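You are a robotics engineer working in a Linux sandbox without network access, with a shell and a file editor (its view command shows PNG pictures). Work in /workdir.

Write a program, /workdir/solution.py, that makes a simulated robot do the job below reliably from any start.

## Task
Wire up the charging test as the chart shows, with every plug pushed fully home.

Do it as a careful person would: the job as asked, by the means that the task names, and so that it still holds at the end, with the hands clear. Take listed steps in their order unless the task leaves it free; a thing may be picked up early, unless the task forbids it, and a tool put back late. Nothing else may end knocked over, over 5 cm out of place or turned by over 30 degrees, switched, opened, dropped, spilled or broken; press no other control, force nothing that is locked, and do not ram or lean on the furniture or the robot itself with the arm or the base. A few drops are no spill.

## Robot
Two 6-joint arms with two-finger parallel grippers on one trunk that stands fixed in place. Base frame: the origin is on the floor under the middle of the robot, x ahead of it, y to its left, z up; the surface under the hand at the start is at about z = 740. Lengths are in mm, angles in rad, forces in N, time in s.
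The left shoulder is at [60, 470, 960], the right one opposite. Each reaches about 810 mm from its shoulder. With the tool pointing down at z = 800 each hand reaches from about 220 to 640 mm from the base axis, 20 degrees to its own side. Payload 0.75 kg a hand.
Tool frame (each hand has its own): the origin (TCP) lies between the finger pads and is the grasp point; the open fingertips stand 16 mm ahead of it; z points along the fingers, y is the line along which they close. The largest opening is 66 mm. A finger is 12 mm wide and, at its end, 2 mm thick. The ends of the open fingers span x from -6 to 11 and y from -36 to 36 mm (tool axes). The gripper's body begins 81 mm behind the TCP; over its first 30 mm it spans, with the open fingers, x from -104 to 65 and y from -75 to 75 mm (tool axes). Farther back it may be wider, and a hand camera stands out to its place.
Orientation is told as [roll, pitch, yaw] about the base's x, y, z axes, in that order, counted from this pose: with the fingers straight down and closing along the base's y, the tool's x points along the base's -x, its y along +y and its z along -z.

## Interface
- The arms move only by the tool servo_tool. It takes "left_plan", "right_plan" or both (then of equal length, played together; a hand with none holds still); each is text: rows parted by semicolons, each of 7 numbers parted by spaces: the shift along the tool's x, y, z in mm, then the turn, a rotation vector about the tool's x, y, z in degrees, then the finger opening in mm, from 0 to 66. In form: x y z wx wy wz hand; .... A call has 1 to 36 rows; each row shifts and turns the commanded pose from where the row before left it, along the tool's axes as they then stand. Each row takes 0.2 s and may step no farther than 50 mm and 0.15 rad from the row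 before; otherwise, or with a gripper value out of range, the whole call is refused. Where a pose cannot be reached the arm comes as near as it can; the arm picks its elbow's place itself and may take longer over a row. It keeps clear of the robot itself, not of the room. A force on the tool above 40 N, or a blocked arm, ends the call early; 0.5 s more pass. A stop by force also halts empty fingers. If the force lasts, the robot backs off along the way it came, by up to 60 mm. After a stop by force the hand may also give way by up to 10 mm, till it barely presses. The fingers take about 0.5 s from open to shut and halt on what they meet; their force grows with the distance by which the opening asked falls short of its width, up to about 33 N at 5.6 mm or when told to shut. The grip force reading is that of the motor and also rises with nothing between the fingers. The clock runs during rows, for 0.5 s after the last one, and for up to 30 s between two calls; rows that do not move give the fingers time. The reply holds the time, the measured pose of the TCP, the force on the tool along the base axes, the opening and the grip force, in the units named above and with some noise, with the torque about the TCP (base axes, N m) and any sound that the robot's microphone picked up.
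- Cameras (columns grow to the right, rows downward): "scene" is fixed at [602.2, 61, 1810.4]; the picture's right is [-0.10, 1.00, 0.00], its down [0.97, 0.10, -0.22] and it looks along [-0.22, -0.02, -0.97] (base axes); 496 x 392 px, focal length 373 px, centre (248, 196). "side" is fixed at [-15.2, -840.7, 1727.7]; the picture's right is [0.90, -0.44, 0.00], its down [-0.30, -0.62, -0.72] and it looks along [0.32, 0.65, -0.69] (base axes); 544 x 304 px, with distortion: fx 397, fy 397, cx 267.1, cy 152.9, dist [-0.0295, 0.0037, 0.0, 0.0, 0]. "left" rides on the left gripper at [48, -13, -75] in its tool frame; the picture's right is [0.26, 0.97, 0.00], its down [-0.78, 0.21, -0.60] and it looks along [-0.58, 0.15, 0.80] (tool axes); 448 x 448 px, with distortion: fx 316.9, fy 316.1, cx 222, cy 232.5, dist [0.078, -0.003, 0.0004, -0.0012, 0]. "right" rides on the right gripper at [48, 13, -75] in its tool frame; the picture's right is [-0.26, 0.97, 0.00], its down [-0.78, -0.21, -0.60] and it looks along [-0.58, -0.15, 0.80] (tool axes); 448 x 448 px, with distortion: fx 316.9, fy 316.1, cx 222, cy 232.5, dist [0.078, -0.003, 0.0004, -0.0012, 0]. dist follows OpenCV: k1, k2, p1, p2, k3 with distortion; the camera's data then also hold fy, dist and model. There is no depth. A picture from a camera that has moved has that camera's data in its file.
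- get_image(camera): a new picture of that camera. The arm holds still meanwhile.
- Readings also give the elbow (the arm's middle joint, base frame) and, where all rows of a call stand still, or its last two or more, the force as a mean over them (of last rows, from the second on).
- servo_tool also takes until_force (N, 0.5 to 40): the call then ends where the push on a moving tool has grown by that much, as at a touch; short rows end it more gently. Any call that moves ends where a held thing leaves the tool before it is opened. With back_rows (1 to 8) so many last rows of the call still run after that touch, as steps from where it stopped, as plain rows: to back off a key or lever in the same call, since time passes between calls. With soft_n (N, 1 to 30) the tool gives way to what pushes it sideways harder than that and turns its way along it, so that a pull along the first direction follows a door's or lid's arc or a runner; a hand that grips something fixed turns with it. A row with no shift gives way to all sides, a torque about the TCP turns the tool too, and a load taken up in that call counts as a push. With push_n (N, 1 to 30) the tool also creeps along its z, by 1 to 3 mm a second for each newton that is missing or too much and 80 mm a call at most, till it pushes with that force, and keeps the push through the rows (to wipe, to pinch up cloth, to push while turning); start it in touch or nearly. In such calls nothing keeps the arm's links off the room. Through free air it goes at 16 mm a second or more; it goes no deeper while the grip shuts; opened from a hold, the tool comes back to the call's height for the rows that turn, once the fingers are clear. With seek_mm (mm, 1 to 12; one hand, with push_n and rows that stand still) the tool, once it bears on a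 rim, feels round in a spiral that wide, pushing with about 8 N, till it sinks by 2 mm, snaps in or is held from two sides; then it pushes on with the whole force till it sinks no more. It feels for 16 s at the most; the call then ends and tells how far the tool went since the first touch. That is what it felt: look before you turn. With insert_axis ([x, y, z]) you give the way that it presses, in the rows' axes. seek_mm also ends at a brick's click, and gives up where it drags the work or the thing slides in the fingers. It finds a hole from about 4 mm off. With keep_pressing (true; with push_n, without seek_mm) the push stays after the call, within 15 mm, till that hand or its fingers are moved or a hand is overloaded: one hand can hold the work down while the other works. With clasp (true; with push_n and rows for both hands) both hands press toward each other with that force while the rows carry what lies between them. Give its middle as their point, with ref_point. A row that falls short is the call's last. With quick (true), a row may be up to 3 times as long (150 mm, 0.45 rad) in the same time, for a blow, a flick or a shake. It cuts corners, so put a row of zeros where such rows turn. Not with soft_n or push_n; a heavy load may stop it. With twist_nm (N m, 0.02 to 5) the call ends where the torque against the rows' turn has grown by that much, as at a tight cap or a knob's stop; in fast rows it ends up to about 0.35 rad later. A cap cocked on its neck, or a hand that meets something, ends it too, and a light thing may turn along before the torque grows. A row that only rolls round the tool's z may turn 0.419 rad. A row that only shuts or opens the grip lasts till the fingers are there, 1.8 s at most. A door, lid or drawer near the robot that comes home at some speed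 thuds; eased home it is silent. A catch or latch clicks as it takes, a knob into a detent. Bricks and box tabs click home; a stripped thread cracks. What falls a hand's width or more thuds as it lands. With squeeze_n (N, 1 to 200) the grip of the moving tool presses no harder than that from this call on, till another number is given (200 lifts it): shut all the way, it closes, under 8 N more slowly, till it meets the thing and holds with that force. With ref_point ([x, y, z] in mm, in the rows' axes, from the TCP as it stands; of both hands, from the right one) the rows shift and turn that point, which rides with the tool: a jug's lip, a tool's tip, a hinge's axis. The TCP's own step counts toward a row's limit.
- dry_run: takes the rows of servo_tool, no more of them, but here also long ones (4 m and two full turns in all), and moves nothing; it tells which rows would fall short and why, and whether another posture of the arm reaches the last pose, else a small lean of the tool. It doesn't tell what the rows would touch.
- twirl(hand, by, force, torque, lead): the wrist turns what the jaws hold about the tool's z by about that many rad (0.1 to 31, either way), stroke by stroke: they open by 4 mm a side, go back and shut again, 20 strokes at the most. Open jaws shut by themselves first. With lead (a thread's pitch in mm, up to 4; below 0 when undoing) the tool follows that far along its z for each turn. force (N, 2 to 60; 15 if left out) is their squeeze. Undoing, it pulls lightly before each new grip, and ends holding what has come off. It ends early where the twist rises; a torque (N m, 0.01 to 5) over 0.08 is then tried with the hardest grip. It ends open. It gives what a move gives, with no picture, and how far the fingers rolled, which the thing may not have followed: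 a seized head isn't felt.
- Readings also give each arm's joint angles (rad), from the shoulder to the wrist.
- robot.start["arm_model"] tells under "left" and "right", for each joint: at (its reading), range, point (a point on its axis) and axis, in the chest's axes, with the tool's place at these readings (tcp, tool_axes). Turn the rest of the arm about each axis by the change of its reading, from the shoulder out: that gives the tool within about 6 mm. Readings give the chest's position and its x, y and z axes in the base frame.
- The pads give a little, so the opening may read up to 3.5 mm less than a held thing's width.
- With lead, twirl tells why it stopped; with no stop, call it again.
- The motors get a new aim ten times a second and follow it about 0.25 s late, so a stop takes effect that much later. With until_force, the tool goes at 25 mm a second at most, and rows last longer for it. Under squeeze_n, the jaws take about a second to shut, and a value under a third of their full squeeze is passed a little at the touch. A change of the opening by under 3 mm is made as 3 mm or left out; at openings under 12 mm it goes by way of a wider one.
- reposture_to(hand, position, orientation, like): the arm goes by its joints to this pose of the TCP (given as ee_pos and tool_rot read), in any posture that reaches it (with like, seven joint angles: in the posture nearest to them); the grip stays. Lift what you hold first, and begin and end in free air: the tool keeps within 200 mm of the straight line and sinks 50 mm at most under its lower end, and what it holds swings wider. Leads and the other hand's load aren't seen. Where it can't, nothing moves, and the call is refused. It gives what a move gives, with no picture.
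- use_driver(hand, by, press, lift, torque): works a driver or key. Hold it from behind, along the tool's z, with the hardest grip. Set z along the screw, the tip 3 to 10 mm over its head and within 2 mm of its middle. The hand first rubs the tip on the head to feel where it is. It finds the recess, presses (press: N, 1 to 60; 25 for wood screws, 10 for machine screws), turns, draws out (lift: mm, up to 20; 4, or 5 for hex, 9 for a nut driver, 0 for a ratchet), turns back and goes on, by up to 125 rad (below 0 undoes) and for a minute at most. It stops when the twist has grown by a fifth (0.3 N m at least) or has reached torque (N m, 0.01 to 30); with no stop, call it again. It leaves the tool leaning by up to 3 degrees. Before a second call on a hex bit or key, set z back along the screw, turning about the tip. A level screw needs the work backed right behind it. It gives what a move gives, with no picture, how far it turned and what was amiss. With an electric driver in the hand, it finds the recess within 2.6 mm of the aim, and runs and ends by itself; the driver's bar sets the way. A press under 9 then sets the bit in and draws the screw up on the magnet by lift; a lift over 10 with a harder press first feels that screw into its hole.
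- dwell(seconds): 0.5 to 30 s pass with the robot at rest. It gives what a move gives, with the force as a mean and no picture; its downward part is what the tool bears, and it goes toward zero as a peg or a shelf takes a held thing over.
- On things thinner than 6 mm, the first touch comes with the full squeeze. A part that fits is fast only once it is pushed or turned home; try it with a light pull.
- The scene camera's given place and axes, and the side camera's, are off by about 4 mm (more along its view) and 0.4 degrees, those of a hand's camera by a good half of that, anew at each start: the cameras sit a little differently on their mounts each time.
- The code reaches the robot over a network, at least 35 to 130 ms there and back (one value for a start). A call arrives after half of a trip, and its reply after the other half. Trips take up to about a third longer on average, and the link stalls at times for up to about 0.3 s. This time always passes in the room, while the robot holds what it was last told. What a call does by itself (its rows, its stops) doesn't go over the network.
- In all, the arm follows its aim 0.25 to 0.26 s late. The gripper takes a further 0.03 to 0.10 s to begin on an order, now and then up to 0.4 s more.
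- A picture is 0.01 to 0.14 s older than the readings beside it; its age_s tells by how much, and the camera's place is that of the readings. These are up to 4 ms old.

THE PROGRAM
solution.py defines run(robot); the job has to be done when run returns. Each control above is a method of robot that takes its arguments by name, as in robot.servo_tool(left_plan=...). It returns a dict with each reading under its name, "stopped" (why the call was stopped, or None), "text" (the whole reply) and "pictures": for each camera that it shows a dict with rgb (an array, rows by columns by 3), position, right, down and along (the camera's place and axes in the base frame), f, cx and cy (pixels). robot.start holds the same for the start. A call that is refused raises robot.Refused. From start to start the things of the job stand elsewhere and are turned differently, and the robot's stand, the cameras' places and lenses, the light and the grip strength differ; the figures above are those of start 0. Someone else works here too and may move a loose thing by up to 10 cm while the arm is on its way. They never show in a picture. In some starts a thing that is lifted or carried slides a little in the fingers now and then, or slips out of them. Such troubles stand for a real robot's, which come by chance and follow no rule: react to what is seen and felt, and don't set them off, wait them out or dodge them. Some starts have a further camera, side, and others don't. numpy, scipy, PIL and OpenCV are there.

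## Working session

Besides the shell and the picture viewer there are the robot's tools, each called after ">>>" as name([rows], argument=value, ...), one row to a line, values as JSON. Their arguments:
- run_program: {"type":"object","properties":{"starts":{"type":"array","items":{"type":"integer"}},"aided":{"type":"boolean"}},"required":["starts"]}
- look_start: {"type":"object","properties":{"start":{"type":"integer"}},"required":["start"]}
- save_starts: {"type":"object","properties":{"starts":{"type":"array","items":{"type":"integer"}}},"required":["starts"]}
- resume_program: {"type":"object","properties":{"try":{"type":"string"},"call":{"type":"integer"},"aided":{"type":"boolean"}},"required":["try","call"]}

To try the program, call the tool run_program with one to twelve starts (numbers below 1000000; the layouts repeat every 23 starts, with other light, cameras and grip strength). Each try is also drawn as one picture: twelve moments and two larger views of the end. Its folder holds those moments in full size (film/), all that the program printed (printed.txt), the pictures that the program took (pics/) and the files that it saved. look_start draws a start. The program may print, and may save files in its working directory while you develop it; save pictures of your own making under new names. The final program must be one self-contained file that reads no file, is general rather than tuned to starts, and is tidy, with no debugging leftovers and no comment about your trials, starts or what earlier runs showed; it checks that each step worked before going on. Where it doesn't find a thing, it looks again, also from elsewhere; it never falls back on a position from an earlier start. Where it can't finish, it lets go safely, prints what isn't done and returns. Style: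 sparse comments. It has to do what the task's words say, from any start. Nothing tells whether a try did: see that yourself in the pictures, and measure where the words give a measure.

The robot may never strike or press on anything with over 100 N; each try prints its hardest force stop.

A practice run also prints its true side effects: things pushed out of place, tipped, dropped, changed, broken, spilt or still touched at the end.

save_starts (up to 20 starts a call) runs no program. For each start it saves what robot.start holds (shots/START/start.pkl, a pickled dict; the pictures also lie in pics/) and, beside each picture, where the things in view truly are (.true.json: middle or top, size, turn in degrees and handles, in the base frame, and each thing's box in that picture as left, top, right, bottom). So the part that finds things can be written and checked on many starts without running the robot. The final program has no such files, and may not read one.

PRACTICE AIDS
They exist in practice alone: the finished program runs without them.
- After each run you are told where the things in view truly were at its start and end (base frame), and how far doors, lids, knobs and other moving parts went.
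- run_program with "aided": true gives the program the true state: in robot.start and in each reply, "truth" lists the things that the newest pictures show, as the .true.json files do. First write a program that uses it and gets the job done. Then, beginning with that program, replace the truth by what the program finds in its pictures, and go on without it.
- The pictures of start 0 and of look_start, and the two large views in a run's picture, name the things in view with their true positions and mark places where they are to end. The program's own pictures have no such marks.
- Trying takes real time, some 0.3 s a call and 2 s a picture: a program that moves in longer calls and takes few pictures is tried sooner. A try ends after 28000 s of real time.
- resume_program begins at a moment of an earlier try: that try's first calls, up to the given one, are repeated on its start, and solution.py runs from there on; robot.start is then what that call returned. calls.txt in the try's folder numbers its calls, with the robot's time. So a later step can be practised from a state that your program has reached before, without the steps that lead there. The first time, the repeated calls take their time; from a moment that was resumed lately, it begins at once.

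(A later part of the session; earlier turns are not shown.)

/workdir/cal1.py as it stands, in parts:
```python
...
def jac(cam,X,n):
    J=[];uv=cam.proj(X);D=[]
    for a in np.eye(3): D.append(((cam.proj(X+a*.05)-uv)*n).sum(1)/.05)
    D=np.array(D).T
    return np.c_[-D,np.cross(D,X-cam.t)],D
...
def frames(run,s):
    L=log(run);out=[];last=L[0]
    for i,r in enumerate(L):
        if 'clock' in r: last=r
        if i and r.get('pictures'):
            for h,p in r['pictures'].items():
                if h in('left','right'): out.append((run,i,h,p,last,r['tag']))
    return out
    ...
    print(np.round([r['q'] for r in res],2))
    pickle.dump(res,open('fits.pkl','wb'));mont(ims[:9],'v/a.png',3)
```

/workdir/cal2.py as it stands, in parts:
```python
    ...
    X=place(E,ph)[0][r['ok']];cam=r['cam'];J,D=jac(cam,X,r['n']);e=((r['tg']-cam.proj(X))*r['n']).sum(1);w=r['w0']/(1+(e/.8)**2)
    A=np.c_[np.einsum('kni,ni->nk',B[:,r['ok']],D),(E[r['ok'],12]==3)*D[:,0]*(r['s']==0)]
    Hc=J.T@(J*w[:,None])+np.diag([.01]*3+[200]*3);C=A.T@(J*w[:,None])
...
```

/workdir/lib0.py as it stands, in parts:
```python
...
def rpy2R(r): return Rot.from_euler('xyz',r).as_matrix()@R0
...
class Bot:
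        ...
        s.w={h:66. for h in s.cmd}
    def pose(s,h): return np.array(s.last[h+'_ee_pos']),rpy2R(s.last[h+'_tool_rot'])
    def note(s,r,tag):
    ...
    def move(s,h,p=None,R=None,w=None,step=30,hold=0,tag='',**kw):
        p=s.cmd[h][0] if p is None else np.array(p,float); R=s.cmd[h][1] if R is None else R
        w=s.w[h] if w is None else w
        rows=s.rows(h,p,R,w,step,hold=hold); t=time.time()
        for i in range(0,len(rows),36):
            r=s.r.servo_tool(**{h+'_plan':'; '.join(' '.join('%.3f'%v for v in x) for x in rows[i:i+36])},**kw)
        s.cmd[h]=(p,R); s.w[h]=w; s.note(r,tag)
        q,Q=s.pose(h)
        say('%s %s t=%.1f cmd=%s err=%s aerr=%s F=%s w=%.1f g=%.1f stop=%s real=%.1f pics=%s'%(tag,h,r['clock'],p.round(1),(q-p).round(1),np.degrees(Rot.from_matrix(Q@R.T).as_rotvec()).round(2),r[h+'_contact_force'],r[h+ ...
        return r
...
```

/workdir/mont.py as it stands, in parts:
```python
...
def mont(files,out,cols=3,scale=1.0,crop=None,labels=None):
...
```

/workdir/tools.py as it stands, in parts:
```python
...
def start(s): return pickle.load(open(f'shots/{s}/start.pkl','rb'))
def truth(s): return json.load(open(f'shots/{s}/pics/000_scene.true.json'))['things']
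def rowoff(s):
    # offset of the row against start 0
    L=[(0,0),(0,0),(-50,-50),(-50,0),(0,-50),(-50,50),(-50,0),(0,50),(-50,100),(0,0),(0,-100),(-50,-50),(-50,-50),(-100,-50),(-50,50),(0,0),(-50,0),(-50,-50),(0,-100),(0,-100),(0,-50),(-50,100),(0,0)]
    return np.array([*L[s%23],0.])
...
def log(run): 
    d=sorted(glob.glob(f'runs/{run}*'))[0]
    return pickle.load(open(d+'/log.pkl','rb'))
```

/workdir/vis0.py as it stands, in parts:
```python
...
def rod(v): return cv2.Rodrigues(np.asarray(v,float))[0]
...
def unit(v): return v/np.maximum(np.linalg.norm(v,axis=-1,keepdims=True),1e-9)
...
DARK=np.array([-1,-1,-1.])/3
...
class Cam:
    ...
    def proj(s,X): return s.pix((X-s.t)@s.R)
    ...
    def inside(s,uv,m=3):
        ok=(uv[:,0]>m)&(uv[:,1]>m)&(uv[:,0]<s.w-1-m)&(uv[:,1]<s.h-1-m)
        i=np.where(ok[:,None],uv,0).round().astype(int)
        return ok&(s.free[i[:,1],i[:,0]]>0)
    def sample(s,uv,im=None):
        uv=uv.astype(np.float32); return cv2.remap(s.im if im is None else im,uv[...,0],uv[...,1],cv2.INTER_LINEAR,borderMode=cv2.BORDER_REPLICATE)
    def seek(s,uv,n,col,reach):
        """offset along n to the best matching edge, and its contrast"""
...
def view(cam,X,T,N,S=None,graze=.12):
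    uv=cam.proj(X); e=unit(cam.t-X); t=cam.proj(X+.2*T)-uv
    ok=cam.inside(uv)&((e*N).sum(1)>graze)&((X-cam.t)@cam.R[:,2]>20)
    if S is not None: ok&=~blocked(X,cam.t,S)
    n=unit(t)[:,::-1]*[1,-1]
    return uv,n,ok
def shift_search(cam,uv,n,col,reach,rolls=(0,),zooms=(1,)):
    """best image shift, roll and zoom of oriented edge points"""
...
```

View /workdir/v/a.png

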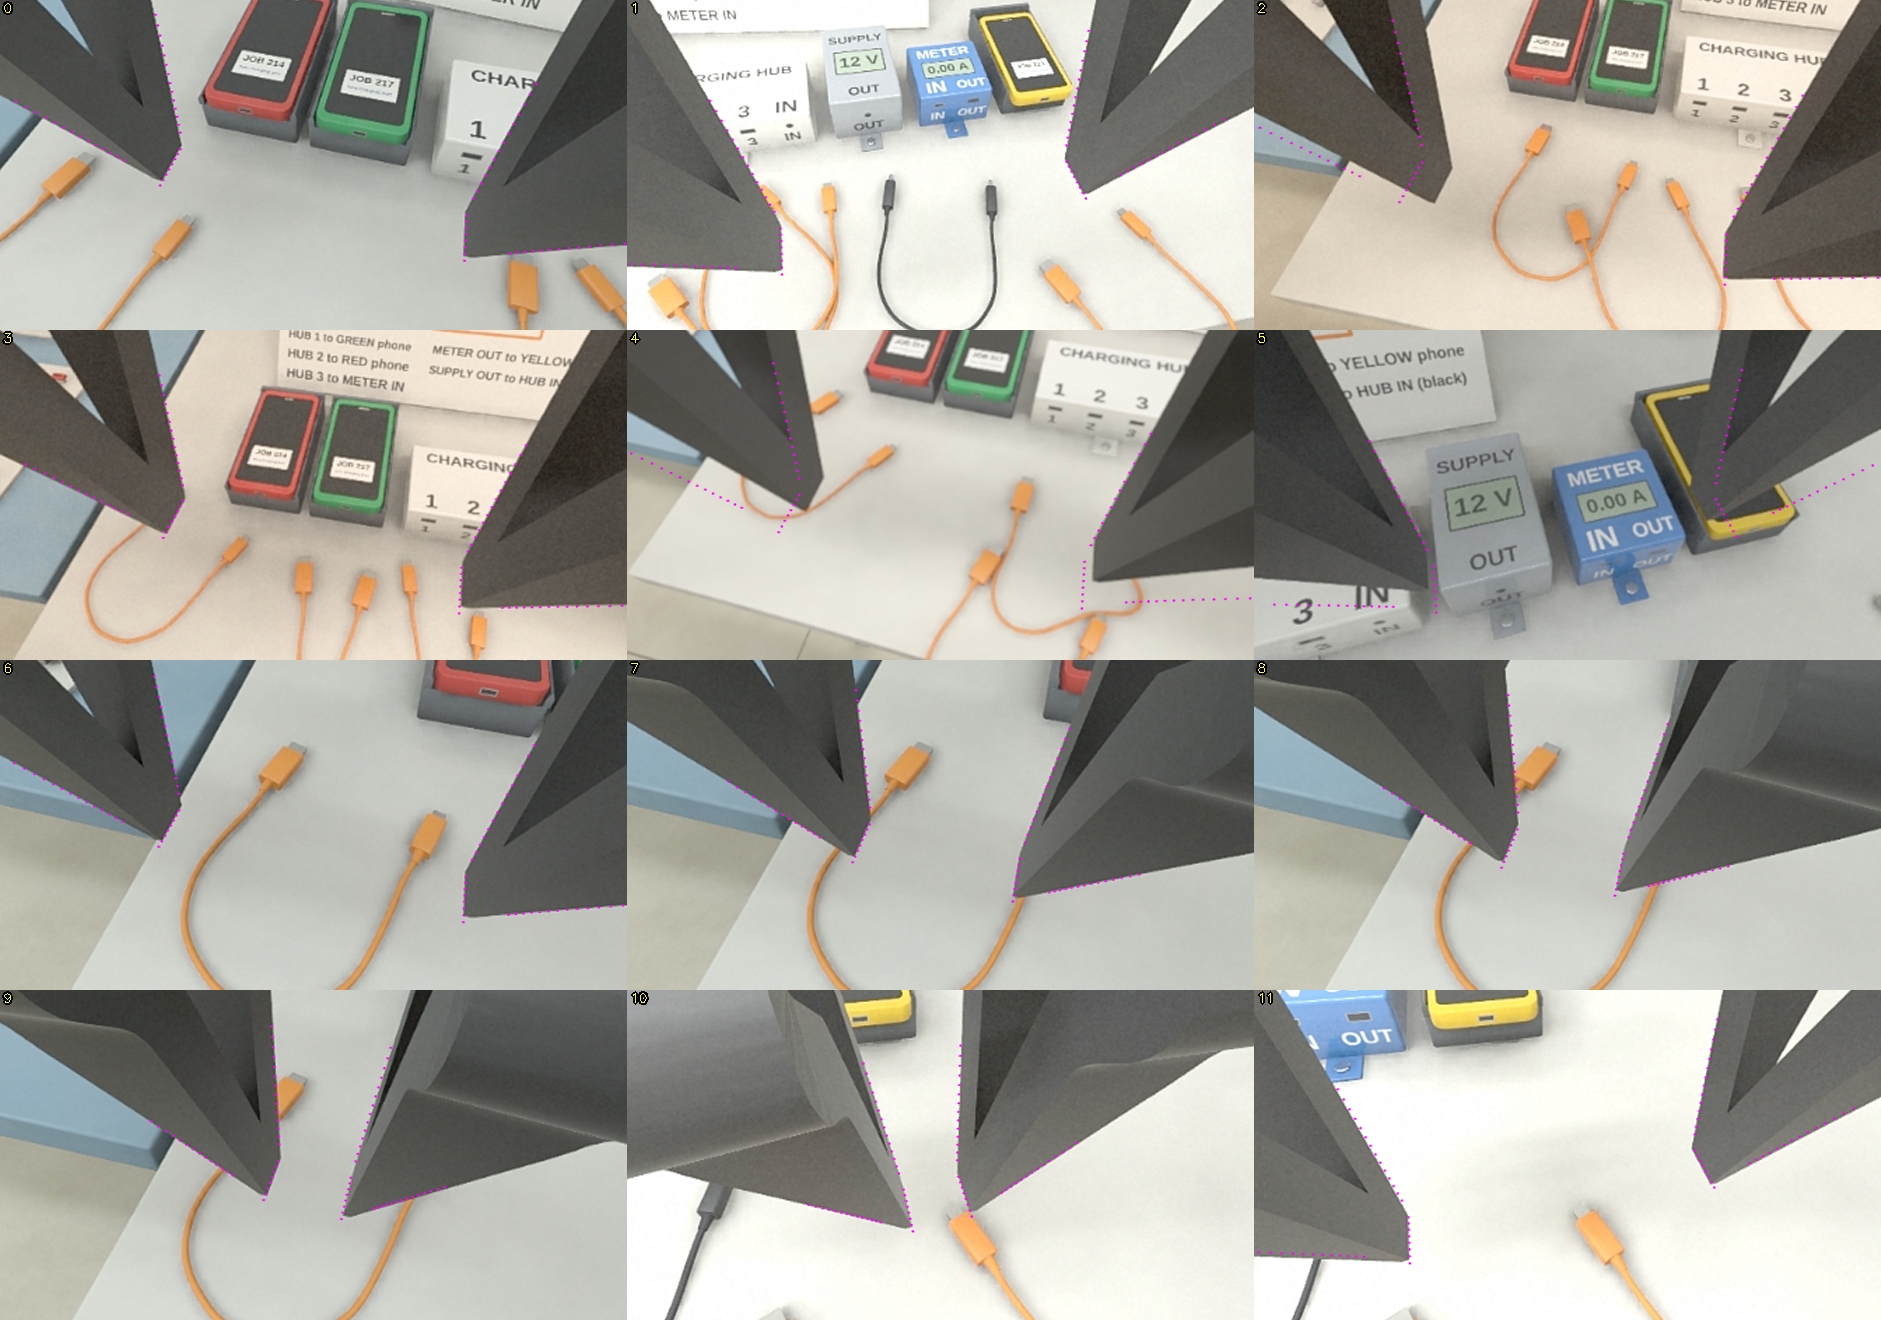

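```bash
cd /workdir; cat > cal4.py <<'EOF'
from cal1 import *
from lib0 import rpy2R
np.set_printoptions(linewidth=200,suppress=True,precision=2)
NOM={}
def toolcam(p,l,h):
    c=Cam(p);R=rpy2R(l[h+'_tool_rot']);c.t=R.T@(c.t-l[h+'_ee_pos']);c.R=R.T@c.R;return c
F=[]
for s in range(40):
    d=start(s)
    for h in('left','right'): F.append(((s,h),toolcam(d['pictures'][h],d,h),d[h+'_width']))
for run,i,h,p,last,tag in frames('005',0):
    if tag=='fing' and last[h+'_width']>5:
        c=toolcam(p,last,h);c0=F[h=='right'][1];c.t=c0.t.copy();c.R=c0.R.copy();F.append(((0,h),c,last[h+'_width']))
G=np.array([[14.94,16.17,-16.5],[10.5,2,14.4],[10.5,0,14.4],[-0.83,-0.14,14.36],[-12.67,3.21,-17.96]]);G[1]=[9.76,4.74,9.35]+(G[0]-[9.76,4.74,9.35])*(-5.05/25.85)
def ed(G,w):
    X=[];T=[]
    for sg in(1,-1):
        Q=(G+[0,w/2,0])*[1,sg,1]
        for a,b,n in((0,1,14),(2,3,8),(3,4,14)):
            for u in np.linspace(.15,.85,n): X.append(Q[a]+u*(Q[b]-Q[a]));T.append(unit(Q[b]-Q[a])*sg)
    return np.array(X),np.array(T)
keys=sorted({k for k,_,_ in F});M={k:np.zeros(6) for k in keys};t0=[(c.t.copy(),c.R.copy()) for _,c,_ in F]
col=np.tile(DARK,(72,1))
for k,c,w in F[:80]:
    X,T=ed(G,w);uv,n,_=view(c,X,T,T);sc,Q,o=shift_search(c,uv,n,col,36,(0,),np.arange(.9,1.11,.015));tg=uv@Q.T+o;t=c.t.copy()
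    for _ in range(3):
        J=np.vstack([jac(c,X,np.array([a]))[0][:,:3] for a in np.eye(2)]);c.t=c.t+np.linalg.lstsq(J,(tg-c.proj(X)).T.ravel())[0]
    M[k][:3]=c.t-t
pr=np.array([1/2.2**2]*3+[1/.004**2]*3);q=np.ones(len(F))
for it,reach in enumerate((6,4,4,3,3,3,2,2,2,2,2,2)):
    N=15+6*len(keys);H=np.diag(np.r_[[.05]*15,np.tile(pr,len(keys))]);g=np.r_[np.zeros(15),-np.concatenate([M[k]*pr for k in keys])];Q=[]
    if it<1: H[:15,:15]+=np.eye(15)*1e5
    for j in (2,14): H[j,j]+=1e5
    for a,b in((5,8),(3,6)): H[a,a]+=1e4;H[b,b]+=1e4;H[a,b]-=1e4;H[b,a]-=1e4;g[a]-=1e4*(G.ravel()[a]-G.ravel()[b]);g[b]+=1e4*(G.ravel()[a]-G.ravel()[b])
    for (k,c,w),(t,R),qq in zip(F,t0,q):
        c.t=t+M[k][:3];c.R=rod(M[k][3:])@R;X,T=ed(G,w);uv,n,_=view(c,X,T,T);r,cc=c.seek(uv,n,col,reach);J,D=jac(c,X,n)
        B_=np.array([ed(G+np.eye(15)[j].reshape(5,3),w)[0]-X for j in range(15)])
        wt=np.clip((cc-.02)/.06,0,1)/(1+(r/(.3*reach))**2)*(3 if w<60 else .5)*c.inside(uv);A_=np.c_[np.einsum('kni,ni->nk',B_,D),J];i=np.r_[0:15,15+6*keys.index(k)+np.arange(6)]
        H[np.ix_(i,i)]+=A_.T@(A_*wt[:,None]);g[i]+=A_.T@(wt*r);Q.append(((np.abs(r)<.7)&(cc>.03)).mean())
    d=np.linalg.solve(H,g);G+=d[:15].reshape(5,3)
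    for j,k in enumerate(keys): M[k]=M[k]+d[15+6*j:21+6*j]
print(G,np.round(Q,1));m=np.array([M[k] for k in keys]);print(m.mean(0),m.std(0)[:3],np.degrees(m.std(0)[3:]));print({k:M[k][:3] for k in keys if k[0] in(0,2,7)})
for h in (0,1): print(np.mean([t for t,R in t0[h:80:2]],0),m[h::2].mean(0),np.corrcoef(m[h::2,:3].T,np.array([t for t,R in t0[h:80:2]]).T)[:3,3:].round(1))
EOF
python3 cal4.py
```

```text
[[ 14.77  15.97 -16.5 ]
 [  8.24   2.06  15.67]
 [  8.24  -0.03  15.67]
 [ -1.44  -0.15  15.42]
 [-13.55   3.25 -17.96]] [1.  1.  1.  1.  1.  0.9 1.  1.  1.  1.  1.  0.9 1.  1.  1.  1.  0.9 0.9 1.  1.  1.  1.  1.  1.  1.  1.  1.  0.5 1.  0.9 1.  1.  1.  1.  0.9 0.9 1.  1.  1.  1.  1.  1.  1.  1.  1.  1.  1.  1.  1.
 1.  1.  0.9 1.  1.  1.  1.  0.9 1.  1.  0.9 1.  1.  1.  0.8 0.9 1.  1.  1.  1.  0.9 1.  1.  0.9 0.5 1.  0.9 0.9 1.  1.  0.9 1.  1.  1.  1.  1.  1.  1.  1.  1.  1.  1.  1.  1.  1. ]
[-0.    0.22  0.   -0.    0.   -0.  ] [1.98 1.18 2.96] [0.07 0.03 0.11]
{(0, 'left'): array([-0.04, -0.14,  3.43]), (0, 'right'): array([-0.6 , -2.17,  2.76]), (2, 'left'): array([ 0.47, -0.51, -2.94]), (2, 'right'): array([-0.56,  0.73,  2.33]), (7, 'left'): array([ 1.26,  0.61, -2.53]), (7, 'right'): array([-0.62,  1.83,  2.48])}
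[ 47.75 -12.67 -74.72] [-0.12  0.15 -1.03  0.   -0.   -0.  ] [[-0.4 -0.1  0.1]
 [-0.  -0.3 -0.1]
 [ 0.3  0.1 -0.1]]
[ 47.72  12.6  -76.08] [ 0.12  0.3   1.03 -0.    0.    0.  ] [[ 0.  -0.1  0.1]
 [ 0.1 -0.1 -0.2]
 [ 0.3  0.1 -0.3]]
```

```bash
cd /workdir; cat > t1.py <<'EOF'
from cal1 import *
res=pickle.load(open('fits.pkl','rb'));Ls={}
C={'wide':[],'narrow':[],'round':[]}
for r in res:
    if r['q']<.85 or r['tag']=='frp': continue
    s=r['s'];cam=r['cam']
    for t in truth(s):
        if 'plug' not in t['name']: continue
        c=np.array(t['centre'])-rowoff(s)-[537,0,740];a=np.radians(t['yaw']+90);u=np.array([np.cos(a),np.sin(a),0])
        uv=cam.proj(np.array([c+u*25,c-u*40]));d=cam.t-c
        if (uv>10).all() and (uv[:,0]<438).all() and (uv[:,1]<260).all() and (np.abs(uv[:,0]-222)<90).all(): C[t['name'].split()[0]].append((d[2]/np.linalg.norm(d)**2*d[2]/np.linalg.norm(d),r,c,u,t['size']))
ims=[]
for k,v in C.items():
    v.sort(key=lambda x:-x[0])
    for (_,r,c,u,sz),z in zip([v[0],v[0],v[1],v[1]],[1,.7,1,.7]):
        L=Ls.setdefault(r['run'],None) or log(r['run']);Ls[r['run']]=L;p=L[r['i']]['pictures'][r['h']];cam=Cam(p);cam.R=r['R'];cam.t=r['t']
        g=np.mgrid[0:560,0:330]/8;w=np.array([-u[1],u[0],0]);X=c*[1,1,0]+[0,0,sz[1]*z]+(28-g[0])[...,None]*u+(20.6-g[1])[...,None]*w
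        im=cam.sample(cam.proj(X),cam.rgb[...,::-1].copy())
        for a in range(-40,30,5): y=int((28-a)*8);cv2.line(im,(0,y),(329 if a%10==0 else 30,y),(255,0,255));cv2.putText(im,str(a),(2,y-2),0,.4,(255,0,255))
        for a in range(-20,21,5): x=int((20.6-a)*8);cv2.line(im,(x,0),(x,20),(255,0,255))
        ims.append(im)
mont(ims,'v/a.png',6)
EOF
python3 t1.py
```

```text
(no output)
```

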